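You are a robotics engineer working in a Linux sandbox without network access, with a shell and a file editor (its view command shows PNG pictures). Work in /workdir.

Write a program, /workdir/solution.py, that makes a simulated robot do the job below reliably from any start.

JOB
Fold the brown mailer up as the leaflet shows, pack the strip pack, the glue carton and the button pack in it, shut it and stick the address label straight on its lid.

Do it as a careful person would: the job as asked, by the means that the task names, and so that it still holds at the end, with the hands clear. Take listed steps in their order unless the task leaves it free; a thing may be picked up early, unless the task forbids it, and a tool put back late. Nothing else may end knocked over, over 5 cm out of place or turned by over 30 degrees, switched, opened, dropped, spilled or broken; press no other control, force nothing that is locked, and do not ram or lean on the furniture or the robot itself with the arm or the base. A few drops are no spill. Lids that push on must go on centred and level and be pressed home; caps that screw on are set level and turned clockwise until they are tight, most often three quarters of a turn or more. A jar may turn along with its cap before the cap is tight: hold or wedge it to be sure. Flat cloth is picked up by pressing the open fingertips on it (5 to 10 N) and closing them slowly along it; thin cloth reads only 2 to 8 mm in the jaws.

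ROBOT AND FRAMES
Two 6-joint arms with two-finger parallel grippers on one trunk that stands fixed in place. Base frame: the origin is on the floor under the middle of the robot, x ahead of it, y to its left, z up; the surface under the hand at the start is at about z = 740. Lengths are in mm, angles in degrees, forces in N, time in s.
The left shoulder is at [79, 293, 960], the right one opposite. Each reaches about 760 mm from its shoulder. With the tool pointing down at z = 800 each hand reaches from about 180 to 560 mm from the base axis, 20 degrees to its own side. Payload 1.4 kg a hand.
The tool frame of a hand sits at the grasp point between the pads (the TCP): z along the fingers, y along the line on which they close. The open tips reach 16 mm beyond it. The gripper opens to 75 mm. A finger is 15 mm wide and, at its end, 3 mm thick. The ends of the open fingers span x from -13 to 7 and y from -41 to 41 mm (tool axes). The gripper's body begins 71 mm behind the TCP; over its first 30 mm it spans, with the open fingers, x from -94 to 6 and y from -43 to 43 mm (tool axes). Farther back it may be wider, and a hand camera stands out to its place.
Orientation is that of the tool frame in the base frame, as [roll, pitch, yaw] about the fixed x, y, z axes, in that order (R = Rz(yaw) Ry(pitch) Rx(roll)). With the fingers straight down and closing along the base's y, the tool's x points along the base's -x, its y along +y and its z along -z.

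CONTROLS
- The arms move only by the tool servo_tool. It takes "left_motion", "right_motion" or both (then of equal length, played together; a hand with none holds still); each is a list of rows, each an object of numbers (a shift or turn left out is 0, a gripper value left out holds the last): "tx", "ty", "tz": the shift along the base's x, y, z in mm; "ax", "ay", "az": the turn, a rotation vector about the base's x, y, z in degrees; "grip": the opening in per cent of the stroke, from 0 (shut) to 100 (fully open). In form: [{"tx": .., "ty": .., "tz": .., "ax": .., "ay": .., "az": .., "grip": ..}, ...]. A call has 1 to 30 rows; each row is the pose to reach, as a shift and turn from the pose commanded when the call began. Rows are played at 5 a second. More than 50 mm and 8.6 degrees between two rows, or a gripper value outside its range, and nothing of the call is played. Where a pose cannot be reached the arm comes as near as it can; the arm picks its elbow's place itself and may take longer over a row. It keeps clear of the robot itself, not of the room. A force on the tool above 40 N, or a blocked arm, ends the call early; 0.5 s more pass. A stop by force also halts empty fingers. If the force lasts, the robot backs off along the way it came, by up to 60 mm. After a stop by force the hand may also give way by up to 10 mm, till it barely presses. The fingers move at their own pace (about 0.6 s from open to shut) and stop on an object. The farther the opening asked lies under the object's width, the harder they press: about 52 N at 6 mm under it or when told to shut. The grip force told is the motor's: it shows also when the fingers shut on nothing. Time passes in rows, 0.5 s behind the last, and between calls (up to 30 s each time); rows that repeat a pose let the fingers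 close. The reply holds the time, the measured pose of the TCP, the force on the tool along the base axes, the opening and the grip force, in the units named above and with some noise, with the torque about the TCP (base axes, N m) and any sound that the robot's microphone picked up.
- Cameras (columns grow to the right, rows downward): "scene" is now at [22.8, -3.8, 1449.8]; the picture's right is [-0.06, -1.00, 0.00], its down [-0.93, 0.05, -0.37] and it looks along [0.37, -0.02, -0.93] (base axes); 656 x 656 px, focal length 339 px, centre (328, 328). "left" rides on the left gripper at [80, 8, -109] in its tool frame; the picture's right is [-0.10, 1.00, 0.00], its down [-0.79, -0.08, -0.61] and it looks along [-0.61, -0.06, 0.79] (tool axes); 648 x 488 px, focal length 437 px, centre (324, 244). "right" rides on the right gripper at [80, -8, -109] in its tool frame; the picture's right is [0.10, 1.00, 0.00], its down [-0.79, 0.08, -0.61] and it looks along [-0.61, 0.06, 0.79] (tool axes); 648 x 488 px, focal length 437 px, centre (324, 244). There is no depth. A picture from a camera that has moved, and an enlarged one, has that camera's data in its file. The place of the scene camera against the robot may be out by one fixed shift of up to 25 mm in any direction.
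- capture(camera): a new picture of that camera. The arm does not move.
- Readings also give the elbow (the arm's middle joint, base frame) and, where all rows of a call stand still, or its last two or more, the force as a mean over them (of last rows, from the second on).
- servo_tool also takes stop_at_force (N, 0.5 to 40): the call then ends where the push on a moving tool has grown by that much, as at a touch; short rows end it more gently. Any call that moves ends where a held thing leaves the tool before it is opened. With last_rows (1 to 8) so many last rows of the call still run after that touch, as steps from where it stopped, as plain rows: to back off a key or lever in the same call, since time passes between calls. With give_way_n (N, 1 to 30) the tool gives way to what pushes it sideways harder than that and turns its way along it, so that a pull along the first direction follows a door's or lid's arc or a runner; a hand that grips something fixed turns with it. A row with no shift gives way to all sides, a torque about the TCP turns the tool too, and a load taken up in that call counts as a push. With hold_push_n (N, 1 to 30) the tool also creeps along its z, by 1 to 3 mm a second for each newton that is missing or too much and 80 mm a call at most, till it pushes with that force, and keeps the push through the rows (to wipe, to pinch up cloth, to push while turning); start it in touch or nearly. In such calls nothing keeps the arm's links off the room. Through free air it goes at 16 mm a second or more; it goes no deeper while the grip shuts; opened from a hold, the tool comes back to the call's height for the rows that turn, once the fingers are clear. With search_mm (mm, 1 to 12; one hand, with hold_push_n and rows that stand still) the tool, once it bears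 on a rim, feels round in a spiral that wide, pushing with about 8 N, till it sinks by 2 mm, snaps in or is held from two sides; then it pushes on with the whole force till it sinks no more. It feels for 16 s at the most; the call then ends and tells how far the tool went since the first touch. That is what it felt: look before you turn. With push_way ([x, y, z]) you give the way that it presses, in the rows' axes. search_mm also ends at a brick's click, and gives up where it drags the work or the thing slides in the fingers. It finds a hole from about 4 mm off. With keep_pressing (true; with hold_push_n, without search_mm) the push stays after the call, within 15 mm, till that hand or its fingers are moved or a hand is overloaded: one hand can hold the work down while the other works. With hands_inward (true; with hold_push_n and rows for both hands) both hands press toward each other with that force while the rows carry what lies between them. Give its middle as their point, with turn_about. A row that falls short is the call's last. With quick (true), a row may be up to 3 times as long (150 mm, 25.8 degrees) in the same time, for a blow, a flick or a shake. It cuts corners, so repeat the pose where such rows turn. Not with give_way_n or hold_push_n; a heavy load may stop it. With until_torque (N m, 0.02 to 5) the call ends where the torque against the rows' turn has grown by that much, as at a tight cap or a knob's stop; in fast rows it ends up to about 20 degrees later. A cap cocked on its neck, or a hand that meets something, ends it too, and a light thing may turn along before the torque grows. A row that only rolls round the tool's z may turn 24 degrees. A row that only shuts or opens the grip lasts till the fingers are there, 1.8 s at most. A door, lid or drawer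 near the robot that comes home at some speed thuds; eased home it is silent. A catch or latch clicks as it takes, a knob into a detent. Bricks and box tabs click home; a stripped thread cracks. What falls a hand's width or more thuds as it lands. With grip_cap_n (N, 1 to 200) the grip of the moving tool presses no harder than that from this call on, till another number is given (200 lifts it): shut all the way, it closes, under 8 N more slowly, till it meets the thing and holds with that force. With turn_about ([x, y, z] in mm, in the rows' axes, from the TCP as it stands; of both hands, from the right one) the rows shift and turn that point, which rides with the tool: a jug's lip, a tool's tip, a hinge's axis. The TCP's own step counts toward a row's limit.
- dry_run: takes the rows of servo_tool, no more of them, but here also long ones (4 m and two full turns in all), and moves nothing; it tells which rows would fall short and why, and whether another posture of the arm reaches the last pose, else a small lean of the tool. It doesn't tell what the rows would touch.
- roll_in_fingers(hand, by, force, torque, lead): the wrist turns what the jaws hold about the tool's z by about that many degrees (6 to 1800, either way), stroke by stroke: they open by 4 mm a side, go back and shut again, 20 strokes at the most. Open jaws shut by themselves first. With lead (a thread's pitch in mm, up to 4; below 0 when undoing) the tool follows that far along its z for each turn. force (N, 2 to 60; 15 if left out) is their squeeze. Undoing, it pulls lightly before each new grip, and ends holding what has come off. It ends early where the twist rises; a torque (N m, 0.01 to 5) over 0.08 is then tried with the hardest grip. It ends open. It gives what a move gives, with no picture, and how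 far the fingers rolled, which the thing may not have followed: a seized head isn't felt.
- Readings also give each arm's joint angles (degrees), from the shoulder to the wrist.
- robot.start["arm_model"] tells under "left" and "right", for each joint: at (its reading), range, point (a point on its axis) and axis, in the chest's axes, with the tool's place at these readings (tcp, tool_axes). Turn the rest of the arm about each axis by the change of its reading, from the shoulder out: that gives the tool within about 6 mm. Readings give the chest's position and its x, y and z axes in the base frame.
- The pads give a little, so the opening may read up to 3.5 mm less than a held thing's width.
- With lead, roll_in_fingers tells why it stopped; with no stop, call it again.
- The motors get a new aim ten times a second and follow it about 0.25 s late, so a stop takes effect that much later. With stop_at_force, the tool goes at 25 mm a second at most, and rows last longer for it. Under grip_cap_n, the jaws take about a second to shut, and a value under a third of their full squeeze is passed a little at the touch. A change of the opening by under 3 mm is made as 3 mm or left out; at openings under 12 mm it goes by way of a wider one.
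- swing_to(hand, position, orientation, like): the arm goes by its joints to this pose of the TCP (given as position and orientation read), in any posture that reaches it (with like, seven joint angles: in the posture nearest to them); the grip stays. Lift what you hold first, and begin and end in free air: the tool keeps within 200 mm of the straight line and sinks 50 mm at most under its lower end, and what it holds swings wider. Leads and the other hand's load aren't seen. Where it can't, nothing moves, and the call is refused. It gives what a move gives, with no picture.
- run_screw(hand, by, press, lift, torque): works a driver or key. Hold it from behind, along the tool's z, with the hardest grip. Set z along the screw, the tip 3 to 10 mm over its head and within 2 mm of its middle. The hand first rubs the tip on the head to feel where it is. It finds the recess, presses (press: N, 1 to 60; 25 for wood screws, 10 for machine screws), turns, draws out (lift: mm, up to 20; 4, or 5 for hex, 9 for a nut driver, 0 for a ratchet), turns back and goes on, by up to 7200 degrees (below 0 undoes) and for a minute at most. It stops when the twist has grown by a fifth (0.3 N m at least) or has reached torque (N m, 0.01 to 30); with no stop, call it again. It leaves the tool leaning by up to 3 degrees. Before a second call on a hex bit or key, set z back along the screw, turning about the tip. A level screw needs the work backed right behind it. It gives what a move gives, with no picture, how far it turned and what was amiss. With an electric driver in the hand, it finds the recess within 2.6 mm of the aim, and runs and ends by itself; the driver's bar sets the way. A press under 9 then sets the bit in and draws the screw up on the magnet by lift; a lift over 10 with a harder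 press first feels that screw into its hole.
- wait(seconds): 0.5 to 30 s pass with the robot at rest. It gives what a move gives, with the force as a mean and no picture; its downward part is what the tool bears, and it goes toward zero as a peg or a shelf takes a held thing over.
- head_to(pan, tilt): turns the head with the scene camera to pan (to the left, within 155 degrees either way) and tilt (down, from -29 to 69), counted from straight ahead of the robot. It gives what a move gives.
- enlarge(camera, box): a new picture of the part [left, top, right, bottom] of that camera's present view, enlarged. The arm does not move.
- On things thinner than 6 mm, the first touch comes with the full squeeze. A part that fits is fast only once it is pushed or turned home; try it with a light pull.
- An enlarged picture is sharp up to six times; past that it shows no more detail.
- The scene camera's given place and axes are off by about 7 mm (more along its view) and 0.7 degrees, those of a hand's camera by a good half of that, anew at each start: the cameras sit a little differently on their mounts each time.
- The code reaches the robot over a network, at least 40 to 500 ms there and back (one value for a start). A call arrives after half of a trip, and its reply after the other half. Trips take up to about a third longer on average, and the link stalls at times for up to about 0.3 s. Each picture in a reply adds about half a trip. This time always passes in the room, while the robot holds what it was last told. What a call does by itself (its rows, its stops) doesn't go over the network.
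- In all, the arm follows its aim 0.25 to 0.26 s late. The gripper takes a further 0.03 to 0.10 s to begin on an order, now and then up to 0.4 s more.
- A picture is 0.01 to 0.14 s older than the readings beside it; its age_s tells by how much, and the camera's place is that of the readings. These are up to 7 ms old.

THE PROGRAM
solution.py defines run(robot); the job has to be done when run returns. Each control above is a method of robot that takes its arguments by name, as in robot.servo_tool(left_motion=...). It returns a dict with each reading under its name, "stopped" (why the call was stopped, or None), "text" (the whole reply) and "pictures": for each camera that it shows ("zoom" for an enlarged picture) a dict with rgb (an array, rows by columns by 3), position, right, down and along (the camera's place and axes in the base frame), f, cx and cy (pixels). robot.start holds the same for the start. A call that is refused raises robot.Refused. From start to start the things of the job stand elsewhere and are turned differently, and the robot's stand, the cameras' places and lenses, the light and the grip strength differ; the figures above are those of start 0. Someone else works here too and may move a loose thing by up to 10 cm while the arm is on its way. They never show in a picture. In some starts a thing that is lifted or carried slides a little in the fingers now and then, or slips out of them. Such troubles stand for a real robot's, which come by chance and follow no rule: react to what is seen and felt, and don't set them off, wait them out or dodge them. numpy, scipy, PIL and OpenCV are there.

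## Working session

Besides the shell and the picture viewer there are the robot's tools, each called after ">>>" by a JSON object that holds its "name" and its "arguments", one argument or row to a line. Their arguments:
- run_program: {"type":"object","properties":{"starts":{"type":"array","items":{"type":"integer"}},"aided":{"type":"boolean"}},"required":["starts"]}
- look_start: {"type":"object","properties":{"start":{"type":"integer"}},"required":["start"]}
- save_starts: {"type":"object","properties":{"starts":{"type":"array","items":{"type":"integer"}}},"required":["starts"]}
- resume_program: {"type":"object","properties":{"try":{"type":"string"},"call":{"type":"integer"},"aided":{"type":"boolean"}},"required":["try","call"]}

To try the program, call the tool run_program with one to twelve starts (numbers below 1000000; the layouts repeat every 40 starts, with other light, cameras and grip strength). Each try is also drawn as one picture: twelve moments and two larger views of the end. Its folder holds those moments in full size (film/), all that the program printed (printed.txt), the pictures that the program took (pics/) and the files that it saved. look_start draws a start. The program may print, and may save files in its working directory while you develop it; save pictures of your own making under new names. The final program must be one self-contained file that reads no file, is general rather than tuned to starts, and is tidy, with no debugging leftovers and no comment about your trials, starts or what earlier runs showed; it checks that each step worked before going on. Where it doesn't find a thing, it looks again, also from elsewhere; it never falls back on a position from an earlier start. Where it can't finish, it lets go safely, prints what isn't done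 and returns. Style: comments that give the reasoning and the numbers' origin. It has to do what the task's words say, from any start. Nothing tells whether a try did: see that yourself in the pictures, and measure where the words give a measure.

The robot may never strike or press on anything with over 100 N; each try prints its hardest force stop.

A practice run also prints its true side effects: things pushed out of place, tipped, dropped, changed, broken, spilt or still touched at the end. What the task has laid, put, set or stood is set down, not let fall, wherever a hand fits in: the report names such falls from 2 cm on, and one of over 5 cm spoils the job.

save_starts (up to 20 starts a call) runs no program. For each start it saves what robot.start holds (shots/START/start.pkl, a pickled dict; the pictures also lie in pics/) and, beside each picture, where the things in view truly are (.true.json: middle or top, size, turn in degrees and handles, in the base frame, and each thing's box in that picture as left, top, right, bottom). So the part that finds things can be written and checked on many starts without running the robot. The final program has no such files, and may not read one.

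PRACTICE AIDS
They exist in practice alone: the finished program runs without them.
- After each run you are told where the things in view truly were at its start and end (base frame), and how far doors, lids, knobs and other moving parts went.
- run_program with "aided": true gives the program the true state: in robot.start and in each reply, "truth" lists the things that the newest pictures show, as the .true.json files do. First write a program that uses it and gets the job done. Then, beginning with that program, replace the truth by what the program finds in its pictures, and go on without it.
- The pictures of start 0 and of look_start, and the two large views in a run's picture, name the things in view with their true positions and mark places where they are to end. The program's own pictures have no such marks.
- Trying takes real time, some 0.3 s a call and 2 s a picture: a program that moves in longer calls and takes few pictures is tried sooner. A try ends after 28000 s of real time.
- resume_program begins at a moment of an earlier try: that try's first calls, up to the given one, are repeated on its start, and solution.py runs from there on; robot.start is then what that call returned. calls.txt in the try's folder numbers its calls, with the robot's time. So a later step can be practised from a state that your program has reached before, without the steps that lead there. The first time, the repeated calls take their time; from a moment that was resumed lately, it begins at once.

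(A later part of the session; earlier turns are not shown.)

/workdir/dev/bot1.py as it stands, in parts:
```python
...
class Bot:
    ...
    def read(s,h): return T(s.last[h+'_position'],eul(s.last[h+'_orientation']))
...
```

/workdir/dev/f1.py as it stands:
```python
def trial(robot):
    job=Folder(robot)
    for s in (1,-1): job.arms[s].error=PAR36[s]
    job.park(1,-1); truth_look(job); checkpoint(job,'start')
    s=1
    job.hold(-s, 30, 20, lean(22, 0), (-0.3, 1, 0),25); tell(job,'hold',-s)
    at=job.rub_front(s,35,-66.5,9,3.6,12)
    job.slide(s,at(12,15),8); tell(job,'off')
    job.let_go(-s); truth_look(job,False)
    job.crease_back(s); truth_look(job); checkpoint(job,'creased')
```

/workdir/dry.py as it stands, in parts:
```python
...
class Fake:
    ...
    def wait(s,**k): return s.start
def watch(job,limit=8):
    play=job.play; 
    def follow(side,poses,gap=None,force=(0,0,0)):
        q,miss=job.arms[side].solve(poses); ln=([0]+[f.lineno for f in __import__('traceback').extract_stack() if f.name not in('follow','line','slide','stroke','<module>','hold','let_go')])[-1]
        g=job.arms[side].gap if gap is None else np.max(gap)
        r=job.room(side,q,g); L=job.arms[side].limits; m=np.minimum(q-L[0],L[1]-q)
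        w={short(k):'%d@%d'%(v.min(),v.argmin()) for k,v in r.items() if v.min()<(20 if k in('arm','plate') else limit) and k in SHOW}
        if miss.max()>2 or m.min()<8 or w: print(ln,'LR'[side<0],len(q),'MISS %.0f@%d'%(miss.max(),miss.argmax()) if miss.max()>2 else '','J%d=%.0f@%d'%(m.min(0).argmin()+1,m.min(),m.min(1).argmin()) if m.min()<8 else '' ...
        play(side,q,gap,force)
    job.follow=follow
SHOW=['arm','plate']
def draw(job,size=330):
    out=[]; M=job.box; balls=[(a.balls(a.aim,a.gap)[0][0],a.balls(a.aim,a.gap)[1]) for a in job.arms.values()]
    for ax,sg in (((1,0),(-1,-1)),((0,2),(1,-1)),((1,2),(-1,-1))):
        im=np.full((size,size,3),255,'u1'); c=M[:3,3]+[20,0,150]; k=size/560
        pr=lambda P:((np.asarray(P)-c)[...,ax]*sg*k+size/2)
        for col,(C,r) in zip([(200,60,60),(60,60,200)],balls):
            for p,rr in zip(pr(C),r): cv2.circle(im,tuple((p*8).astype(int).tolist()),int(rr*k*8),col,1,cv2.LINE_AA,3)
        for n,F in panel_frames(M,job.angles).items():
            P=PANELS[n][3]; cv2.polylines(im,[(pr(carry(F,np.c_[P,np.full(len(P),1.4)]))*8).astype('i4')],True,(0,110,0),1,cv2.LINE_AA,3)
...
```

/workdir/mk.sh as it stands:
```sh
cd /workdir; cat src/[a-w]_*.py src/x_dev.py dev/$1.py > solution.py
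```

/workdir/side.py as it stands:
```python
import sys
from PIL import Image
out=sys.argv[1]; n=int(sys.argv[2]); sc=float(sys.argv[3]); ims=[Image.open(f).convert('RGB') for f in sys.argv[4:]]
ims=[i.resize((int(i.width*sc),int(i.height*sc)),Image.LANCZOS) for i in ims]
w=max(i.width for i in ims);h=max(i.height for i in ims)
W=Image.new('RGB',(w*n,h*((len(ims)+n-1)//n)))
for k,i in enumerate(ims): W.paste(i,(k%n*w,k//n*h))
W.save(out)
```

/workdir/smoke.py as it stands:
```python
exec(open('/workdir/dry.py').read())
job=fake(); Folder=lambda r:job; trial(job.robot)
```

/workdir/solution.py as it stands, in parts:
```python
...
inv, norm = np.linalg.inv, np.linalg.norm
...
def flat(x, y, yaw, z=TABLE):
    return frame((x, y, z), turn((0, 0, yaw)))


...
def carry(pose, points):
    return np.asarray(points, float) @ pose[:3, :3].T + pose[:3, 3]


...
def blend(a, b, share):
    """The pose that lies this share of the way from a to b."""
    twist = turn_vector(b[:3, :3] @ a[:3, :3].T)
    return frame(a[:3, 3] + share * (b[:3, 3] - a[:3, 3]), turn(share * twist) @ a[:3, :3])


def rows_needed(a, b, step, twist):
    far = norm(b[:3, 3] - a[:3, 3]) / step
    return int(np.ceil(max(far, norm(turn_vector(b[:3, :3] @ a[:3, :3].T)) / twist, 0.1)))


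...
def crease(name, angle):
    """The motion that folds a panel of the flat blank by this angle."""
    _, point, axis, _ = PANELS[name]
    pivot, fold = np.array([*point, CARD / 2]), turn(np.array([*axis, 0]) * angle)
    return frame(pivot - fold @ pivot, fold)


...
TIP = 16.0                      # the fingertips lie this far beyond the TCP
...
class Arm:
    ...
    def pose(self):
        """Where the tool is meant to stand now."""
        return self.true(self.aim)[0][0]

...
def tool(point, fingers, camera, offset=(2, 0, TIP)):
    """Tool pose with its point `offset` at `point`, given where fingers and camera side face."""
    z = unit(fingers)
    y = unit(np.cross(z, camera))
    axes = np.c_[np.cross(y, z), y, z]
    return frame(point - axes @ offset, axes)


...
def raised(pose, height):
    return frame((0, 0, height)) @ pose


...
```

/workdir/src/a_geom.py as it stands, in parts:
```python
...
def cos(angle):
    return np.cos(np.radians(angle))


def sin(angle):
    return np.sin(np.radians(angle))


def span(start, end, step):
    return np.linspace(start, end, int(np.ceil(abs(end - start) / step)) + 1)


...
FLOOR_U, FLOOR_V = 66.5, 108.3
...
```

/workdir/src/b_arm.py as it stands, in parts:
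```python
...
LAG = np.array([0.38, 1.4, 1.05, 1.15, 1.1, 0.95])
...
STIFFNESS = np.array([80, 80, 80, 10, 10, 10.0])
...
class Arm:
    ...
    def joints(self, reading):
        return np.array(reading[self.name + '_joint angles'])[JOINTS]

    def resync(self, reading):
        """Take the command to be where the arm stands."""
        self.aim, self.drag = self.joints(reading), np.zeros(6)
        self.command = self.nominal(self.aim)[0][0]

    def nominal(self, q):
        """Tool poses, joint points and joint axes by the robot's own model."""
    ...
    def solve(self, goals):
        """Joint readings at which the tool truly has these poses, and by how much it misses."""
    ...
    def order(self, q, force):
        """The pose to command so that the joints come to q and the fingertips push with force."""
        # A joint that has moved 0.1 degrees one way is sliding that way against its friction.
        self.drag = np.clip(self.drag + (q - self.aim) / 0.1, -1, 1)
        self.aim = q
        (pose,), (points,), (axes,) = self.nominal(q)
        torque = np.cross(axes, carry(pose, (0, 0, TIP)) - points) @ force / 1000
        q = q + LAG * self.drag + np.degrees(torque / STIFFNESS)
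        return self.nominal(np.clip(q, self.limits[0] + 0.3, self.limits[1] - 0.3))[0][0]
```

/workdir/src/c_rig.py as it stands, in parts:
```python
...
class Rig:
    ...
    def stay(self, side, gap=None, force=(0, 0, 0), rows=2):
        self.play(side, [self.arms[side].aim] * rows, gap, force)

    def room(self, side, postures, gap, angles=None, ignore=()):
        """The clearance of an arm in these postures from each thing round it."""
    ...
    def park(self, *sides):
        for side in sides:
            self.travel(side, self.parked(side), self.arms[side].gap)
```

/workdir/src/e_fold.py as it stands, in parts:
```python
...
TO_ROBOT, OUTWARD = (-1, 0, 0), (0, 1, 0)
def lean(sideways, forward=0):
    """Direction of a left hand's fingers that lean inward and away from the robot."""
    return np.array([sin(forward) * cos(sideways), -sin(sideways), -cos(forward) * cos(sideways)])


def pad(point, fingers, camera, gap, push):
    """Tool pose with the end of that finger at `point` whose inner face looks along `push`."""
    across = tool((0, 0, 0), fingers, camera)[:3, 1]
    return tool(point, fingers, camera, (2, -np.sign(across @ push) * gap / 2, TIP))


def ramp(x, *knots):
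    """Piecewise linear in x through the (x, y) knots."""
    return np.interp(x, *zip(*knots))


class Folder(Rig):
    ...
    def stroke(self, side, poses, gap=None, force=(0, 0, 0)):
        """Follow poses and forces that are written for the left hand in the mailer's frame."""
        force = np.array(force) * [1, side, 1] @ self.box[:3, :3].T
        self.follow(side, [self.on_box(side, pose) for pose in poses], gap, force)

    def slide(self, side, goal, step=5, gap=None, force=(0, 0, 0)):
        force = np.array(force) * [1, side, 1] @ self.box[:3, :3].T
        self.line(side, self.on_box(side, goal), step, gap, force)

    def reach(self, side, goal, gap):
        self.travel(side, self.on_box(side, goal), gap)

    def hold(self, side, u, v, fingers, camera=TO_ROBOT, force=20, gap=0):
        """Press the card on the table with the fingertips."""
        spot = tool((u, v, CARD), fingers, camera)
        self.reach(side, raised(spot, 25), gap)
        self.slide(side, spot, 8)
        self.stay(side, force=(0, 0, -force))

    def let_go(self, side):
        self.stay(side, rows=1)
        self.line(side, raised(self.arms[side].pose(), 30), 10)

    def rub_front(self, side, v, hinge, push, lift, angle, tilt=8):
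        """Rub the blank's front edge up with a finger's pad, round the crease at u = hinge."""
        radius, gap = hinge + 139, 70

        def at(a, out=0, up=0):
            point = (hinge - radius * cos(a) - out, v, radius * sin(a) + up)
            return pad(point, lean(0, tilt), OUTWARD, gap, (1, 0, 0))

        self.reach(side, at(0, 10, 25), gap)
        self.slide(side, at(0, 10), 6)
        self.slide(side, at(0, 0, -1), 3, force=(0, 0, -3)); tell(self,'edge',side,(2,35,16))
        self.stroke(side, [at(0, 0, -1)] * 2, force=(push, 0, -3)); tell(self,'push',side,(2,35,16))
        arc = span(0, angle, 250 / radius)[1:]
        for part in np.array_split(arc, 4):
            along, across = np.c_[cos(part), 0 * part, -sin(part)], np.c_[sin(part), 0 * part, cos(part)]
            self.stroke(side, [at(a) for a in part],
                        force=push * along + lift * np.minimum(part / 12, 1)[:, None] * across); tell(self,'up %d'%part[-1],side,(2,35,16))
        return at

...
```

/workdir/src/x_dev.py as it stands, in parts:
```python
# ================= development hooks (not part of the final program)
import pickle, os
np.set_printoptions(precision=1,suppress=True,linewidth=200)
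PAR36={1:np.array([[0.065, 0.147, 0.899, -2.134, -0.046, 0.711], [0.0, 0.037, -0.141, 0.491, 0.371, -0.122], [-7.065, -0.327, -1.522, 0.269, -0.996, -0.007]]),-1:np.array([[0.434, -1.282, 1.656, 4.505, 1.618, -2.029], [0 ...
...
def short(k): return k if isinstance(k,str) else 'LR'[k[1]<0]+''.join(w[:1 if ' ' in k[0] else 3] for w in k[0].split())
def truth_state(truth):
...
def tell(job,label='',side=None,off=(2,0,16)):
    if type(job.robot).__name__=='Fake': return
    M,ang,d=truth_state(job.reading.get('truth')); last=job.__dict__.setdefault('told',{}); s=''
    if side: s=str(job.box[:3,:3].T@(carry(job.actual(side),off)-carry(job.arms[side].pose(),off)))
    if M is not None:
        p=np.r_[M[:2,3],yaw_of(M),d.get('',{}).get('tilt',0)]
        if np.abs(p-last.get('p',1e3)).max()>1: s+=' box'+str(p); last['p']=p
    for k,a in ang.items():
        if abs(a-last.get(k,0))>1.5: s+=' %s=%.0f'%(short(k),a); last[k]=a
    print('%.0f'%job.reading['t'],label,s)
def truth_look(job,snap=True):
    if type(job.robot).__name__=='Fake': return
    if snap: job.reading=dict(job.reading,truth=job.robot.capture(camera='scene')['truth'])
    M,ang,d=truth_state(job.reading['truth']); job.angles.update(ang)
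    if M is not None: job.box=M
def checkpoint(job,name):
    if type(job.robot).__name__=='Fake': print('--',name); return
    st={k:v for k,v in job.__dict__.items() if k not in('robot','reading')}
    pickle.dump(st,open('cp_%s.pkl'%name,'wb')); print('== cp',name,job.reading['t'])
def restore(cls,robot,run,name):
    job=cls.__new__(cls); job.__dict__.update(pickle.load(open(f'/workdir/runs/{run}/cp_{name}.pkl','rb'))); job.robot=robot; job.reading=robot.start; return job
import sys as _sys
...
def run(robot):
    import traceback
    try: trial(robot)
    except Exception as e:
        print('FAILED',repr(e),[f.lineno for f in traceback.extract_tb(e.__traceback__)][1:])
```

>>> {"name": "run_program", "arguments": {
  "starts": [36],
  "aided": true
}}

```text
start 36: the program ran to its end; ended at 24 s after 10 calls; force stops 0; side effects: ml box is still touched; picture: runs/023_start36/film.png
truly, at the start (base frame, mm): brown mailer middle [365.0, -1.0, 741.0], turned -83.0 degrees; strip pack middle [617.0, 342.0, 757.0], turned -90.0 degrees; brown mailer inside top [369.0, 0.0, 743.0], turned -83.0 degrees; glue carton middle [542.0, 343.0, 757.0], turned -90.0 degrees; button pack middle [467.0, 343.0, 757.0], turned -90.0 degrees; address label middle [374.0, -343.0, 815.0], turned -82.0 degrees; brown mailer right front ear middle [280.0, -147.0, 741.0], turned to -0.0 degrees (shut 90.0, open 0.0); brown mailer right outer wall middle [382.0, -145.0, 741.0], turned to 0.0 degrees (shut 90.0, open 0.0); brown mailer front wall middle [263.0, -13.0, 741.0], turned to 0.0 degrees (shut 90.0, open 0.0); brown mailer right wall top middle [387.0, -184.0, 741.0], turned to 0.0 degrees (shut 90.0, open 0.0); brown mailer right inner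 wall middle [391.0, -223.0, 741.0], turned to 0.0 degrees (shut 90.0, open 0.0); brown mailer right back ear middle [482.0, -123.0, 741.0], turned to 0.0 degrees (shut 90.0, open 0.0); brown mailer back wall middle [467.0, 11.0, 741.0], turned to -0.0 degrees (shut 90.0, open 0.0); brown mailer left front ear middle [248.0, 121.0, 741.0], turned to -0.0 degrees (shut 90.0, open 0.0); label feeder middle [406.0, -338.0, 777.0], turned -82.0 degrees; brown mailer left outer wall middle [348.0, 143.0, 741.0], turned to 0.0 degrees (shut 90.0, open 0.0)
truly, at the end (base frame, mm): brown mailer middle [365.0, -1.0, 741.0], turned -83.0 degrees; strip pack middle [617.0, 342.0, 757.0], turned -90.0 degrees; brown mailer inside top [369.0, 0.0, 743.0], turned -83.0 degrees; glue carton middle [542.0, 343.0, 757.0], turned -90.0 degrees; brown mailer front wall middle [263.0, -13.0, 741.0], turned to 0.0 degrees (shut 90.0, open 0.0); brown mailer back wall middle [467.0, 11.0, 741.0], turned to 0.0 degrees (shut 90.0, open 0.0); brown mailer left front ear middle [248.0, 121.0, 742.0], turned to 0.0 degrees (shut 90.0, open 0.0); brown mailer right outer wall middle [382.0, -145.0, 741.0], turned to 0.0 degrees (shut 90.0, open 0.0); brown mailer right back ear middle [482.0, -123.0, 741.0], turned to 0.0 degrees (shut 90.0, open 0.0); brown mailer left outer wall middle [348.0, 143.0, 741.0], turned to 0.0 degrees (shut 90.0, open 0.0); brown mailer right wall top middle [387.0, -184.0, 742.0], turned to -0.0 degrees (shut 90.0, open 0.0); brown mailer right front ear middle [280.0, -147.0, 741.0], turned to 0.0 degrees (shut 90.0, open 0.0); brown mailer left back ear middle [450.0, 145.0, 742.0], turned to 0.0 degrees (shut 90.0, open 0.0); brown mailer lid middle [568.0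, 23.0, 742.0], turned to -0.0 degrees (shut 90.0, open 0.0); brown mailer left wall top middle [343.0, 183.0, 742.0], turned to -0.0 degrees (shut 90.0, open 0.0); brown mailer right inner wall middle [391.0, -223.0, 742.0], turned to -0.0 degrees (shut 90.0, open 0.0)
truly, parts that move: brown mailer right front ear turns from 90 (shut) to 0 (open) degrees: -0 at the start, -0 to -0 on the way, 0 at the end; brown mailer right outer wall turns from 90 (shut) to 0 (open) degrees: 0 at the start, 0 to 0 on the way, 0 at the end; brown mailer front wall turns from 90 (shut) to 0 (open) degrees: 0 at the start, 0 to 0 on the way, 0 at the end; brown mailer right wall top turns from 90 (shut) to 0 (open) degrees: 0 at the start, 0 to 0 on the way, -0 at the end; brown mailer right inner wall turns from 90 (shut) to 0 (open) degrees: 0 at the start, 0 to 0 on the way, -0 at the end; brown mailer right back ear turns from 90 (shut) to 0 (open) degrees: 0 at the start, 0 to 0 on the way, 0 at the end; brown mailer back wall turns from 90 (shut) to 0 (open) degrees: -0 at the start, -0 to -0 on the way, 0 at the end; brown mailer left front ear turns from 90 (shut) to 0 (open) degrees: -0 at the start, -0 to -0 on the way, 0 at the end
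== cp start 5.6
13 hold [-11.8  -1.8 -10. ] box[365.   -0.8   6.9   0. ]
23 edge [-7.6  2.5 -2.3]
FAILED Failed('the left arm was stopped on its way') [532, 462, 431, 332, 326]
```

```bash
cd /workdir; python3 - <<'E'
import re
s=open('src/x_dev.py').read()
s=s.replace("print('FAILED',repr(e),[f.lineno for f in traceback.extract_tb(e.__traceback__)][1:])","print('FAILED',repr(e),[f.lineno for f in traceback.extract_tb(e.__traceback__)][1:])\n        if 'stopped' in repr(e): print(JOB[0].reading['stopped'],[l for l in JOB[0].reading['text'].split('\\n') if not re.match(r'(left|right)_(pos|ori|ft|el|gr|fin)|chest|head|t:',l)])")
s=s.replace("import pickle, os","import pickle, os, re\nJOB=[None]")
s=s.replace("    if type(job.robot).__name__=='Fake': return\n    M,ang,d=truth_state(job.reading.get","    JOB[0]=job\n    if type(job.robot).__name__=='Fake': return\n    M,ang,d=truth_state(job.reading.get")
s=s.replace("job.reading=robot.start; return job","job.reading=robot.start; JOB[0]=job; return job")
s=s.replace("    st={k:v","    JOB[0]=job; st={k:v")
open('src/x_dev.py','w').write(s)
E
cat runs/023_start36/calls.txt; python3 side.py v/m.png 2 1 runs/023_start36/film/0[89]*
```

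```text
1 2.2 s servo_tool
2 5.6 s servo_tool
3 5.9 s capture
4 9.9 s servo_tool
5 11.5 s servo_tool
6 13.1 s servo_tool
7 19.7 s servo_tool
8 21.4 s servo_tool
9 23.1 s servo_tool
10 24.0 s servo_tool
```

View /workdir/runs/023_start36/film.png

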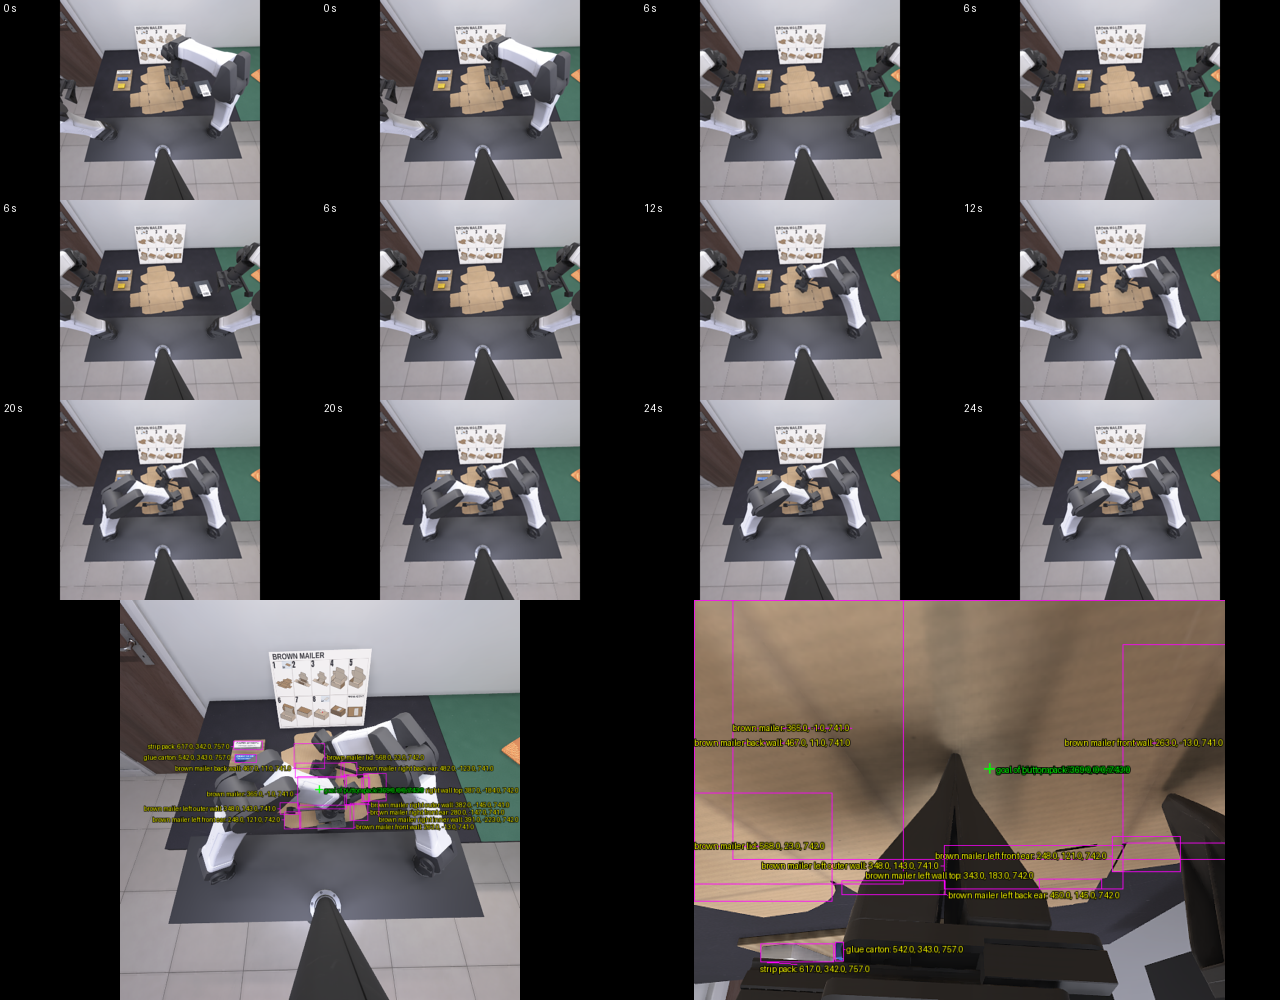

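```bash
cd /workdir; sh mk.sh f1; cat > quiet.md <<'E'
E
rm quiet.md
```

```text
(no output)
```

>>> {"name": "run_program", "arguments": {
  "starts": [36],
  "aided": true
}}

```text
start 36: the program ran to its end; ended at 25 s after 10 calls; force stops 0; side effects: ml box is still touched; picture: runs/024_start36/film.png
truly, at the start (base frame, mm): brown mailer middle [365.0, -1.0, 741.0], turned -83.0 degrees; strip pack middle [617.0, 342.0, 757.0], turned -90.0 degrees; brown mailer inside top [369.0, 0.0, 743.0], turned -83.0 degrees; glue carton middle [542.0, 343.0, 757.0], turned -90.0 degrees; button pack middle [467.0, 343.0, 757.0], turned -90.0 degrees; address label middle [374.0, -343.0, 815.0], turned -82.0 degrees; brown mailer right front ear middle [280.0, -147.0, 741.0], turned to -0.0 degrees (shut 90.0, open 0.0); brown mailer right outer wall middle [382.0, -145.0, 741.0], turned to 0.0 degrees (shut 90.0, open 0.0); brown mailer front wall middle [263.0, -13.0, 741.0], turned to 0.0 degrees (shut 90.0, open 0.0); brown mailer right wall top middle [387.0, -184.0, 741.0], turned to 0.0 degrees (shut 90.0, open 0.0); brown mailer right inner wall middle [391.0, -223.0, 741.0], turned to 0.0 degrees (shut 90.0, open 0.0); brown mailer right back ear middle [482.0, -123.0, 741.0], turned to 0.0 degrees (shut 90.0, open 0.0); brown mailer back wall middle [467.0, 11.0, 741.0], turned to -0.0 degrees (shut 90.0, open 0.0); brown mailer left front ear middle [248.0, 121.0, 741.0], turned to -0.0 degrees (shut 90.0, open 0.0); label feeder middle [406.0, -338.0, 777.0], turned -82.0 degrees; brown mailer left outer wall middle [348.0, 143.0, 741.0], turned to 0.0 degrees (shut 90.0, open 0.0)
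truly, at the end (base frame, mm): brown mailer middle [365.0, -1.0, 741.0], turned -83.0 degrees; strip pack middle [617.0, 342.0, 757.0], turned -90.0 degrees; brown mailer inside top [369.0, 0.0, 743.0], turned -83.0 degrees; glue carton middle [542.0, 343.0, 757.0], turned -90.0 degrees; brown mailer front wall middle [263.0, -13.0, 741.0], turned to 0.0 degrees (shut 90.0, open 0.0); brown mailer back wall middle [467.0, 11.0, 741.0], turned to 0.0 degrees (shut 90.0, open 0.0); brown mailer left front ear middle [248.0, 121.0, 742.0], turned to 0.0 degrees (shut 90.0, open 0.0); brown mailer right outer wall middle [382.0, -145.0, 741.0], turned to 0.0 degrees (shut 90.0, open 0.0); brown mailer right back ear middle [482.0, -123.0, 741.0], turned to 0.0 degrees (shut 90.0, open 0.0); brown mailer left outer wall middle [348.0, 143.0, 741.0], turned to 0.0 degrees (shut 90.0, open 0.0); brown mailer right wall top middle [387.0, -184.0, 742.0], turned to -0.0 degrees (shut 90.0, open 0.0); brown mailer right front ear middle [280.0, -147.0, 741.0], turned to 0.0 degrees (shut 90.0, open 0.0); brown mailer left back ear middle [450.0, 145.0, 742.0], turned to 0.0 degrees (shut 90.0, open 0.0); brown mailer lid middle [568.0, 23.0, 742.0], turned to -0.0 degrees (shut 90.0, open 0.0); brown mailer left wall top middle [343.0, 183.0, 742.0], turned to -0.0 degrees (shut 90.0, open 0.0); brown mailer right inner wall middle [391.0, -223.0, 742.0], turned to -0.0 degrees (shut 90.0, open 0.0)
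truly, parts that move: brown mailer right front ear turns from 90 (shut) to 0 (open) degrees: -0 at the start, -0 to -0 on the way, 0 at the end; brown mailer right outer wall turns from 90 (shut) to 0 (open) degrees: 0 at the start, 0 to 0 on the way, 0 at the end; brown mailer front wall turns from 90 (shut) to 0 (open) degrees: 0 at the start, 0 to 0 on the way, 0 at the end; brown mailer right wall top turns from 90 (shut) to 0 (open) degrees: 0 at the start, 0 to 0 on the way, -0 at the end; brown mailer right inner wall turns from 90 (shut) to 0 (open) degrees: 0 at the start, 0 to 0 on the way, -0 at the end; brown mailer right back ear turns from 90 (shut) to 0 (open) degrees: 0 at the start, 0 to 0 on the way, 0 at the end; brown mailer back wall turns from 90 (shut) to 0 (open) degrees: -0 at the start, -0 to -0 on the way, 0 at the end; brown mailer left front ear turns from 90 (shut) to 0 (open) degrees: -0 at the start, -0 to -0 on the way, 0 at the end
== cp start 5.8
13 hold [-8.8 -0.5 -9. ] box[365.   -0.8   6.9   0. ]
24 edge [-7.6  2.5 -2.3]
FAILED Failed('the left arm was stopped on its way') [535, 462, 431, 332, 326]
None ['left_force: [-8.1, 6.7, 5.7]', 'left_joint angles: [60.3, 38.2, 0.0, 107.0, 33.9, 96.5, -23.6]', 'left hand out of reach, approached as far as the arm can: row 1 (row 1: the arm would meet the other arm; short by 4.0 mm and 1.0 degrees)', 'right_force: [0.9, 1.6, 27.2]', 'right_joint angles: [37.4, 44.2, 0.0, 96.5, 24.1, 68.7, -37.9]', "left joints allow a turn about the tool's z of: [40.0, 0.0]"]
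```

```bash
cd /workdir; python3 - <<'E'
s=open('src/b_arm.py').read()
s=s.replace("""        q = q + LAG * self.drag + np.degrees(torque / STIFFNESS)
        return self.nominal(np.clip(q, self.limits[0] + 0.3, self.limits[1] - 0.3))[0][0]""","""        self.ordered = np.clip(q + LAG * self.drag + np.degrees(torque / STIFFNESS),
                               self.limits[0] + 0.3, self.limits[1] - 0.3)
        return self.nominal(self.ordered)[0][0]""")
s=s.replace("""        self.aim, self.drag = self.joints(reading), np.zeros(6)
""","""        self.aim = self.ordered = self.joints(reading)
        self.drag = np.zeros(6)
""")
open('src/b_arm.py','w').write(s)
s=open('dry.py').read()
a=s.index('def watch'); b=s.index('SHOW=')
s=s[:a]+'''def watch(job,limit=8):
    play=job.play; log=[]
    for arm in job.arms.values():
        def order(q,f,arm=arm,o=arm.order):
            p=o(q,f); log.append(arm.ordered); return p
        arm.order=order
    def where(): return ([0]+[f.lineno for f in __import__('traceback').extract_stack() if f.name not in('follow','line','slide','stroke','<module>','hold','let_go','where','play2','stay','travel','reach','park')])[-1]
    def play2(side,q,gap=None,force=(0,0,0),miss=None):
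        q=np.array(q); A=job.arms[side]; B=job.arms[-side]; g=A.gap if gap is None else np.max(gap); del log[:]
        play(side,q,gap,force); c=np.array(log)
        r=job.room(side,q,g); aim=B.aim; B.aim=B.ordered; rc=job.room(side,c,g); B.aim=aim
        r['ARM']=rc['arm']; r['PLATE']=rc['plate']; L=A.limits; m=np.minimum(c-L[0],L[1]-c)
        w={short(k):'%d@%d'%(v.min(),v.argmin()) for k,v in r.items() if v.min()<(20 if str(k).lower() in('arm','plate') else limit) and (k in SHOW or k in('ARM','PLATE'))}
        bad=miss is not None and miss.max()>2
        if bad or m.min()<4 or w: print(where(),'LR'[side<0],len(q),'MISS %.0f@%d'%(miss.max(),miss.argmax()) if bad else '','J%d=%.0f@%d'%(m.min(0).argmin()+1,m.min(),m.min(1).argmin()) if m.min()<4 else '',w)
    def follow(side,poses,gap=None,force=(0,0,0)):
        q,miss=job.arms[side].solve(poses); play2(side,q,gap,force,miss)
    job.follow=follow; job.play=play2
'''+s[b:]
open('dry.py','w').write(s)
E
sh mk.sh f1; python3 smoke.py
```

```text
-- start
461 L 27  J4=2@5 {}
463 L 4   {'ARM': '15@3'}
464 L 2   {'ARM': '-13@0'}
468 L 1   {'ARM': '-15@0'}
468 L 1   {'ARM': '-16@0'}
468 L 1   {'ARM': '-16@0'}
468 L 1   {'ARM': '-15@0'}
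468 L 11   {'ARM': '19@5'}
-- creased
```

```bash
cd /workdir; sed -i "s/job.hold(-s, 30, 20, lean(22, 0)/job.hold(-s, 50, 35, lean(30, 0)/; s/job.rub_front(s,35,/job.rub_front(s,40,/" dev/f1.py; sh mk.sh f1; python3 smoke.py
```

```text
-- start
468 L 11   {'ARM': '19@5'}
-- creased
```

>>> {"name": "run_program", "arguments": {
  "starts": [36],
  "aided": true
}}

```text
start 36: the program ran to its end; ended at 49 s after 27 calls; force stops 0; side effects: ml box back is still touched; picture: runs/025_start36/film.png
truly, at the start (base frame, mm): brown mailer middle [365.0, -1.0, 741.0], turned -83.0 degrees; strip pack middle [617.0, 342.0, 757.0], turned -90.0 degrees; brown mailer inside top [369.0, 0.0, 743.0], turned -83.0 degrees; glue carton middle [542.0, 343.0, 757.0], turned -90.0 degrees; button pack middle [467.0, 343.0, 757.0], turned -90.0 degrees; address label middle [374.0, -343.0, 815.0], turned -82.0 degrees; brown mailer right front ear middle [280.0, -147.0, 741.0], turned to -0.0 degrees (shut 90.0, open 0.0); brown mailer right outer wall middle [382.0, -145.0, 741.0], turned to 0.0 degrees (shut 90.0, open 0.0); brown mailer front wall middle [263.0, -13.0, 741.0], turned to 0.0 degrees (shut 90.0, open 0.0); brown mailer right wall top middle [387.0, -184.0, 741.0], turned to 0.0 degrees (shut 90.0, open 0.0); brown mailer right inner wall middle [391.0, -223.0, 741.0], turned to 0.0 degrees (shut 90.0, open 0.0); brown mailer right back ear middle [482.0, -123.0, 741.0], turned to 0.0 degrees (shut 90.0, open 0.0); brown mailer back wall middle [467.0, 11.0, 741.0], turned to -0.0 degrees (shut 90.0, open 0.0); brown mailer left front ear middle [248.0, 121.0, 741.0], turned to -0.0 degrees (shut 90.0, open 0.0); label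 feeder middle [406.0, -338.0, 777.0], turned -82.0 degrees; brown mailer left outer wall middle [348.0, 143.0, 741.0], turned to 0.0 degrees (shut 90.0, open 0.0)
truly, at the end (base frame, mm): brown mailer middle [366.0, 0.0, 743.0], turned -84.0 degrees; strip pack middle [617.0, 342.0, 757.0], turned -90.0 degrees; brown mailer inside top [370.0, 1.0, 744.0], turned -84.0 degrees; glue carton middle [542.0, 343.0, 757.0], turned -90.0 degrees; brown mailer back wall middle [469.0, 11.0, 741.0], turned to 1.3 degrees (shut 90.0, open 0.0); brown mailer right back ear middle [481.0, -124.0, 742.0], turned to 0.1 degrees (shut 90.0, open 0.0); brown mailer lid middle [569.0, 21.0, 742.0], turned to 0.2 degrees (shut 90.0, open 0.0); brown mailer front wall middle [264.0, -10.0, 745.0], turned to -0.1 degrees (shut 90.0, open 0.0); brown mailer right lid wing middle [583.0, -102.0, 742.0], turned to 0.1 degrees (shut 90.0, open 0.0); brown mailer left front ear middle [251.0, 124.0, 745.0], turned to -0.0 degrees (shut 90.0, open 0.0); brown mailer right outer wall middle [381.0, -144.0, 743.0], turned to 0.1 degrees (shut 90.0, open 0.0); brown mailer left outer wall middle [351.0, 144.0, 743.0], turned to 0.1 degrees (shut 90.0, open 0.0); brown mailer left back ear middle [453.0, 145.0, 742.0], turned to 0.0 degrees (shut 90.0, open 0.0); brown mailer right wall top middle [385.0, -184.0, 743.0], turned to -0.1 degrees (shut 90.0, open 0.0); brown mailer left wall top middle [347.0, 184.0, 743.0], turned to -0.1 degrees (shut 90.0, open 0.0); brown mailer left lid wing middle [557.0, 145.0, 742.0], turned to 0.0 degrees (shut 90.0, open 0.0)
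truly, parts that move: brown mailer right front ear turns from 90 (shut) to 0 (open) degrees: -0 at the start, -0 to -0 on the way, 0 at the end; brown mailer right outer wall turns from 90 (shut) to 0 (open) degrees: 0 at the start, 0 to 0.9 on the way, 0.1 at the end; brown mailer front wall turns from 90 (shut) to 0 (open) degrees: 0 at the start, -0.1 to 11.6 on the way, -0.1 at the end; brown mailer right wall top turns from 90 (shut) to 0 (open) degrees: 0 at the start, -0.1 to 0 on the way, -0.1 at the end; brown mailer right inner wall turns from 90 (shut) to 0 (open) degrees: 0 at the start, 0 to 0 on the way, 0 at the end; brown mailer right back ear turns from 90 (shut) to 0 (open) degrees: 0 at the start, 0 to 0.1 on the way, 0.1 at the end; brown mailer back wall turns from 90 (shut) to 0 (open) degrees: -0 at the start, -0 to 11.5 on the way, 1.3 at the end; brown mailer left front ear turns from 90 (shut) to 0 (open) degrees: -0 at the start, -0 to -0 on the way, -0 at the end
== cp start 5.8
13 hold [-11.1   0.3 -10.1] box[365.   -0.8   6.9   0. ]
21 edge [-10.2   1.8  -3.1]
22 push [ 3.7  2.  -0.4]
24 up 3 [ 3.9  1.1 -2.6] front=2
24 up 6 [ 4.7  1.6 -2. ] front=5
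26 up 9 [ 4.7  1.6 -0.1] front=9
26 up 12 [ 5.3  2.7 -0.6] front=12
28 off  box[366.2   0.    6.1   0. ] front=-0
36 hold [-8.4 -0.7 -9.1]
41 edge [-8.7  4.4 -3.3]
42 push [-4.8  3.6 -2.7]
45 up 14 [ 1.8  2.7 -4.9] box[367.6   0.4   6.   12. ] back=12 front=4
48 up 28 [15.3  0.3 -1.1] box[366.    0.2   5.9   1. ] back=1 front=-0
FAILED Failed('the left arm was stopped on its way') [540, 474, 468, 433, 334, 328]
None ['left_force: [-0.9, -0.8, -4.6]', 'left_joint angles: [54.4, 26.0, 0.0, 101.2, 49.0, 98.5, -30.6]', 'left hand out of reach, approached as far as the arm can: row 1 (row 1: the arm would meet the other arm; short by 4.0 mm and 0.0 degrees)', 'right_force: [-1.2, 0.4, 22.4]', 'right_joint angles: [30.1, 47.5, 0.0, 92.4, 15.2, 66.5, -42.7]', "left joints allow a turn about the tool's z of: [0.0, -160.0]"]
```

```bash
cd /workdir; python3 - <<'E'
s=open('src/e_fold.py').read()
a=s.index('    def rub_front')
s=s[:a]+'''    def rub_front(self, side, v, hinge, push, lift, angle, aim=0, tilt=8, follow=0):
        """Rub the blank's front edge up with a finger's pad, round the crease at u = hinge."""
        radius, gap = hinge + 139, 60

        def at(a, out=0, up=0):
            point = (hinge - radius * cos(a) - out, v, radius * sin(a) + up)
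            return pad(point, lean(0.5 * a, tilt - follow * a), OUTWARD, gap, (1, 0, 0))

        self.reach(side, at(0, 10, 25), gap)
        self.slide(side, at(0, 8), 6)
        self.stay(side, force=(0, 0, -2), rows=1)
        self.stroke(side, [at(0, 0, -1)] * 3, force=[(push * k / 3, 0, -2) for k in (1, 2, 3)]); tell(self,'push',side,(2,35,16))
        arc = span(0, angle, 250 / radius)[1:]
        for part in np.array_split(arc, 8):
            along, across = np.c_[cos(part), 0 * part - aim, -sin(part)], np.c_[sin(part), 0 * part, cos(part)]
            self.stroke(side, [at(a) for a in part],
                        force=push * along + lift * np.minimum(part / 12, 1)[:, None] * across); tell(self,'up %d'%part[-1]+str(np.array(self.reading['left_force'])),side,(2,35,16))
        return at

    def crease_back(self, s, **k):
        self.hold(-s, 108, 35, lean(30, 10), (-0.3, 1, 0), 25); tell(self,'hold',-s)
        at = self.rub_front(s, 55, FLOOR_U, 9, 1.5, 48, 0.2, **k)
        back = span(48, 20, 3)
        self.stroke(s, [at(a) for a in back], force=[(3 * cos(a), 0, -3 * sin(a)) for a in back]); tell(self,'eased')
        self.slide(s, at(20, 15), 8); tell(self,'off')
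        self.let_go(-s); tell(self,'free')
'''
open('src/e_fold.py','w').write(s)
E
cat > dev/f1.py <<'E'
def trial(robot):
    job=Folder(robot)
    for s in (1,-1): job.arms[s].error=PAR36[s]
    job.park(1,-1); truth_look(job); checkpoint(job,'start')
    job.crease_back(1); truth_look(job,False)
    if job.angles.get('back',0)<10: job.crease_back(1,follow=.6)
    job.park(1,-1); truth_look(job); checkpoint(job,'creased')
E
sed -i "s/(20 if str(k).lower() in('arm','plate')/(30 if str(k).lower() in('arm','plate')/" dry.py
sh mk.sh f1; python3 smoke.py
```

```text
-- start
462 L 5   {'plate': '28@4', 'PLATE': '25@4'}
463 L 1   {'plate': '28@0', 'PLATE': '23@0'}
477 L 2   {'plate': '26@1', 'PLATE': '26@1'}
461 L 4   {'plate': '26@0', 'PLATE': '26@0'}
462 L 5   {'plate': '28@4', 'PLATE': '25@4'}
463 L 1   {'plate': '28@0', 'PLATE': '23@0'}
-- creased
```

>>> {"name": "run_program", "arguments": {
  "starts": [36],
  "aided": true
}}

```text
start 36: the program ran to its end; ended at 87 s after 44 calls; force stops 0; side effects: none; picture: runs/026_start36/film.png
truly, at the start (base frame, mm): brown mailer middle [365.0, -1.0, 741.0], turned -83.0 degrees; strip pack middle [617.0, 342.0, 757.0], turned -90.0 degrees; brown mailer inside top [369.0, 0.0, 743.0], turned -83.0 degrees; glue carton middle [542.0, 343.0, 757.0], turned -90.0 degrees; button pack middle [467.0, 343.0, 757.0], turned -90.0 degrees; address label middle [374.0, -343.0, 815.0], turned -82.0 degrees; brown mailer right front ear middle [280.0, -147.0, 741.0], turned to -0.0 degrees (shut 90.0, open 0.0); brown mailer right outer wall middle [382.0, -145.0, 741.0], turned to 0.0 degrees (shut 90.0, open 0.0); brown mailer front wall middle [263.0, -13.0, 741.0], turned to 0.0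 degrees (shut 90.0, open 0.0); brown mailer right wall top middle [387.0, -184.0, 741.0], turned to 0.0 degrees (shut 90.0, open 0.0); brown mailer right inner wall middle [391.0, -223.0, 741.0], turned to 0.0 degrees (shut 90.0, open 0.0); brown mailer right back ear middle [482.0, -123.0, 741.0], turned to 0.0 degrees (shut 90.0, open 0.0); brown mailer back wall middle [467.0, 11.0, 741.0], turned to -0.0 degrees (shut 90.0, open 0.0); brown mailer left front ear middle [248.0, 121.0, 741.0], turned to -0.0 degrees (shut 90.0, open 0.0); label feeder middle [406.0, -338.0, 777.0], turned -82.0 degrees; brown mailer left outer wall middle [348.0, 143.0, 741.0], turned to 0.0 degrees (shut 90.0, open 0.0)
truly, at the end (base frame, mm): brown mailer middle [368.0, 0.0, 760.0], turned -84.0 degrees; strip pack middle [617.0, 342.0, 757.0], turned -90.0 degrees; brown mailer inside top [372.0, 0.0, 760.0], turned -84.0 degrees; glue carton middle [542.0, 343.0, 757.0], turned -90.0 degrees; button pack middle [467.0, 343.0, 757.0], turned -90.0 degrees; address label middle [374.0, -343.0, 815.0], turned -82.0 degrees; label feeder middle [406.0, -338.0, 777.0], turned -82.0 degrees; brown mailer left inner wall middle [343.0, 223.0, 761.0], turned to -0.1 degrees (shut 90.0, open 0.0); brown mailer right inner wall middle [394.0, -223.0, 761.0], turned to -0.1 degrees (shut 90.0, open 0.0); brown mailer left wall top middle [348.0, 184.0, 761.0], turned to -0.1 degrees (shut 90.0, open 0.0); brown mailer right front ear middle [286.0, -145.0, 787.0], turned to -0.0 degrees (shut 90.0, open 0.0); brown mailer right wall top middle [389.0, -184.0, 761.0], turned to -0.1 degrees (shut 90.0, open 0.0); brown mailer left front ear middle [256.0, 123.0, 787.0], turned to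 -0.1 degrees (shut 90.0, open 0.0); brown mailer left outer wall middle [352.0, 144.0, 760.0], turned to 0.8 degrees (shut 90.0, open 0.0); brown mailer right outer wall middle [385.0, -144.0, 760.0], turned to 0.8 degrees (shut 90.0, open 0.0); order picking board middle [542.0, 343.0, 744.0], turned -90.0 degrees
truly, parts that move: brown mailer right front ear turns from 90 (shut) to 0 (open) degrees: -0 at the start, -0 to -0 on the way, -0 at the end; brown mailer right outer wall turns from 90 (shut) to 0 (open) degrees: 0 at the start, 0 to 2.5 on the way, 0.8 at the end; brown mailer front wall turns from 90 (shut) to 0 (open) degrees: 0 at the start, -0.2 to 7.7 on the way, 1.2 at the end; brown mailer right wall top turns from 90 (shut) to 0 (open) degrees: 0 at the start, -0.1 to 0 on the way, -0.1 at the end; brown mailer right inner wall turns from 90 (shut) to 0 (open) degrees: 0 at the start, -0.1 to 0 on the way, -0.1 at the end; brown mailer right back ear turns from 90 (shut) to 0 (open) degrees: 0 at the start, 0 to 0.1 on the way, 0.1 at the end; brown mailer back wall turns from 90 (shut) to 0 (open) degrees: -0 at the start, -0 to 45.1 on the way, 15.3 at the end; brown mailer left front ear turns from 90 (shut) to 0 (open) degrees: -0 at the start, -0.1 to -0 on the way, -0.1 at the end
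== cp start 5.8
15 hold [-12.6  -0.4 -14.1] box[365.   -0.9   6.9   0. ]
24 push [ 3.2  0.7 -0.1]
26 up 6[-4.2 -8.3 -4.8] [ 3.6 -0.5 -0.6] box[365.   -0.8   6.9   5. ] back=5 front=2
27 up 12[-4.4 -7.7 -3.3] [ 3.8  0.3 -0.1] box[366.   -0.6   6.8  10. ] back=10 front=5
29 up 18[-4.1 -7.2 -1.7] [ 3.8 -0.  -0.8] box[367.4  -0.4   6.7  15. ] back=15 front=8 Rout=2
31 up 24[-4.5 -6.  -1. ] [ 2.6  0.1 -2.9] box[369.2  -0.2   6.6  20. ] back=20
33 up 30[-0.1 -0.9 -5.1] [ 39.  -10.4  14.8] box[364.8  -0.6   6.6   1. ] back=1 front=-0 Rout=0
34 up 36[-1.4 -1.  -4.9] [ 39.5 -10.5  13.9]
36 up 42[-2.   0.4 -4.9] [37.7 -9.5 10.7]
38 up 48[-0.3 -1.8 -4.4] [34.  -4.4  8.1]
41 eased 
43 off 
46 free 
50 hold [-11.6  -1.2 -13.9]
56 push [3.6 2.5 0.1]
58 up 6[-4.5 -6.  -4.2] [ 4.5  1.5 -0.8] box[365.4  -0.6   6.6   7. ] back=7
60 up 12[-10.2   1.6  -5.5] [ 4.1  0.9 -3.1] box[366.4  -0.4   6.6  12. ] back=12 front=2
62 up 18[-9.9  0.2 -4.2] [ 4.1  0.2 -2.3] box[368.   -0.4   6.5  17. ] back=17 front=5 Rout=2
63 up 24[-9.9  0.  -3.9] [ 4.2 -0.4 -3.4] box[370.    0.    6.4  22. ] back=22 front=7
65 up 30[-8.9  0.6 -3.1] [ 3.2 -0.7 -5. ] box[372.6   0.4   6.6  27. ] back=27
67 up 36[-16.    5.3   2.7] [ 3.  -0.5 -5.1] box[376.4   0.8   6.5  33. ] back=33
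69 up 42[-16.7   4.6   2.3] [ 3.6 -0.6 -4.3] box[381.    1.4   6.3  39. ] back=39
71 up 48[-15.7   4.3   2.5] [ 3.  -0.9 -5. ] box[385.2   2.    6.3  45. ] back=45
74 eased  box[370.    0.2   6.4  21. ] back=21 front=2 Lout=2
75 off  box[368.   -0.2   6.3  15. ] back=15
78 free 
== cp creased 86.8
```

```bash
cd /workdir
tail -4 runs/026_start36/calls.txt; python3 - <<'E'
s=open('src/e_fold.py').read()
s=s.replace("self.reach(side, raised(spot, 25), gap)","self.reach(side, raised(spot, above), gap)").replace("force=20, gap=0):","force=20, gap=0, above=25):")
s+='''
    def behind_lid(self, angle, u=205, v=92, sideways=55):
        """The shut fingers against the outside of the lid when the back wall has this angle."""
        point = carry(crease('back', angle), (u, v, -4))
        return tool(point, lean(sideways, ramp(angle, (20, 20), (70, 0))), TO_ROBOT, (5, 0, TIP))

    def raise_lid(self, s):
        self.hold(-s, -25, 40, lean(20), (-0.3, 1, 0), 25, above=60); tell(self,'hold',-s)
        self.angles['back'] = 13
        under = raised(self.behind_lid(13, v=178), -18)
        self.reach(s, raised(under, 40), 0)
        self.slide(s, under, 8)
        self.slide(s, raised(self.behind_lid(13, v=140), -18)); tell(self,'under',s)
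        self.slide(s, raised(self.behind_lid(20), -18)); tell(self,'deep',s)
        for part in np.array_split(span(24, 104, 4), 3):
            self.stroke(s, [self.behind_lid(a) for a in part]); tell(self,'up %d'%part[-1],s)
        self.stroke(s, [self.behind_lid(a) for a in span(104, 45, 6)])
        self.slide(s, self.behind_lid(42, v=185), 15); tell(self,'out')
        self.angles['back'] = 54
        self.let_go(-s)

    def drag(self, s, goal):
        """Slide the mailer over the table under the open fingertips."""
        self.hold(s, -10, 0, lean(0), (-0.5, 1, 0), 8, gap=70)
        grip = inv(self.box) @ self.arms[s].pose()
        count = rows_needed(self.box, goal, 8, 3)
        self.follow(s, [blend(self.box, goal, (k + 1) / count) @ grip for k in range(count)], force=(0, 0, -8))
        self.box = goal
        self.let_go(s)

    def flatten_back(self, s):
        self.hold(-s, -20, 222, lean(12), TO_ROBOT, 28); tell(self,'hold',-s)
        self.reach(s, self.behind_lid(44, v=185), 0)
        self.slide(s, self.behind_lid(46), 10); tell(self,'in',s)
        for part in np.array_split(span(48, 176, 4), 5):
            self.stroke(s, [self.behind_lid(a, ramp(a, (125, 205), (165, 130)), ramp(a, (125, 92), (165, 60)), ramp(a, (110, 55), (160, 15))) for a in part]); tell(self,'up %d'%part[-1],s)
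        self.stay(s, force=(0, 0, -10), rows=8); tell(self,'flat',s)
        for part in np.array_split(span(172, 72, 5), 2):
            self.stroke(s, [self.behind_lid(a, ramp(a, (125, 205), (165, 130)), ramp(a, (125, 92), (165, 60)), ramp(a, (110, 55), (160, 15))) for a in part]); tell(self,'up %d'%part[-1],s)
        self.slide(s, self.behind_lid(72, v=185), 15); tell(self,'out')
        self.angles['back'] = 90
        self.let_go(-s)
'''
open('src/e_fold.py','w').write(s)
E
cat > dev/f1.py <<'E'
def trial(robot):
    job=restore(Folder,robot,'026_start36','creased')
    job.raise_lid(1); job.park(1); truth_look(job); checkpoint(job,'raised')
    job.drag(-1,flat(410,0,0)); tell(job,'dragged'); truth_look(job,False)
    job.flatten_back(1); job.park(1,-1); truth_look(job); tell(job,'end'); checkpoint(job,'back')
E
cat > smoke.py <<'E'
exec(open('/workdir/dry.py').read())
SHOW+=sys.argv[1:]
_restore=restore
def restore(cls,robot,run,name):
    job=_restore(cls,robot,run,name); watch(job); return job
def Folder2(r,F=Folder):
    job=F(r); job.box=flat(365,-1,6.8); watch(job); return job
if 'restore(' not in open('solution.py').read().split('def trial')[-1]: Folder=Folder2
trial(Fake())
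E
sh mk.sh f1; python3 smoke.py table
```

```text
41 78.0 s servo_tool
42 81.9 s servo_tool
43 86.8 s servo_tool
44 87.1 s capture
486 R 8   {'table': '2@7'}
486 R 2   {'table': '2@0'}
490 L 6   {'table': '7@5'}
491 L 8   {'table': '7@7'}
498 R 1   {'table': '2@0'}
-- raised
502 R 4   {'table': '3@3'}
502 R 2   {'table': '3@0'}
505 R 6   {'table': '3@0'}
507 R 1   {'table': '3@0'}
510 R 4   {'table': '3@3'}
510 R 2   {'table': '3@0'}Traceback (most recent call last):
  File "/workdir/smoke.py", line 9, in <module>
    trial(Fake())
    ~~~~~^^^^^^^^
  File "<string>", line 577, in trial
  File "<string>", line 511, in flatten_back
  File "<string>", line 440, in reach
  File "<string>", line 378, in travel
sol.Failed: the left arm cannot reach its work
```

```bash
cd /workdir; sed -i "s/ramp(angle, (20, 20), (70, 0))/ramp(angle, (45, 20), (85, 0))/" src/e_fold.py; sed -i "s/flat(410,0,0)/flat(390,0,0)/" dev/f1.py; sh mk.sh f1; python3 smoke.py
```

```text
-- raised
-- back
```

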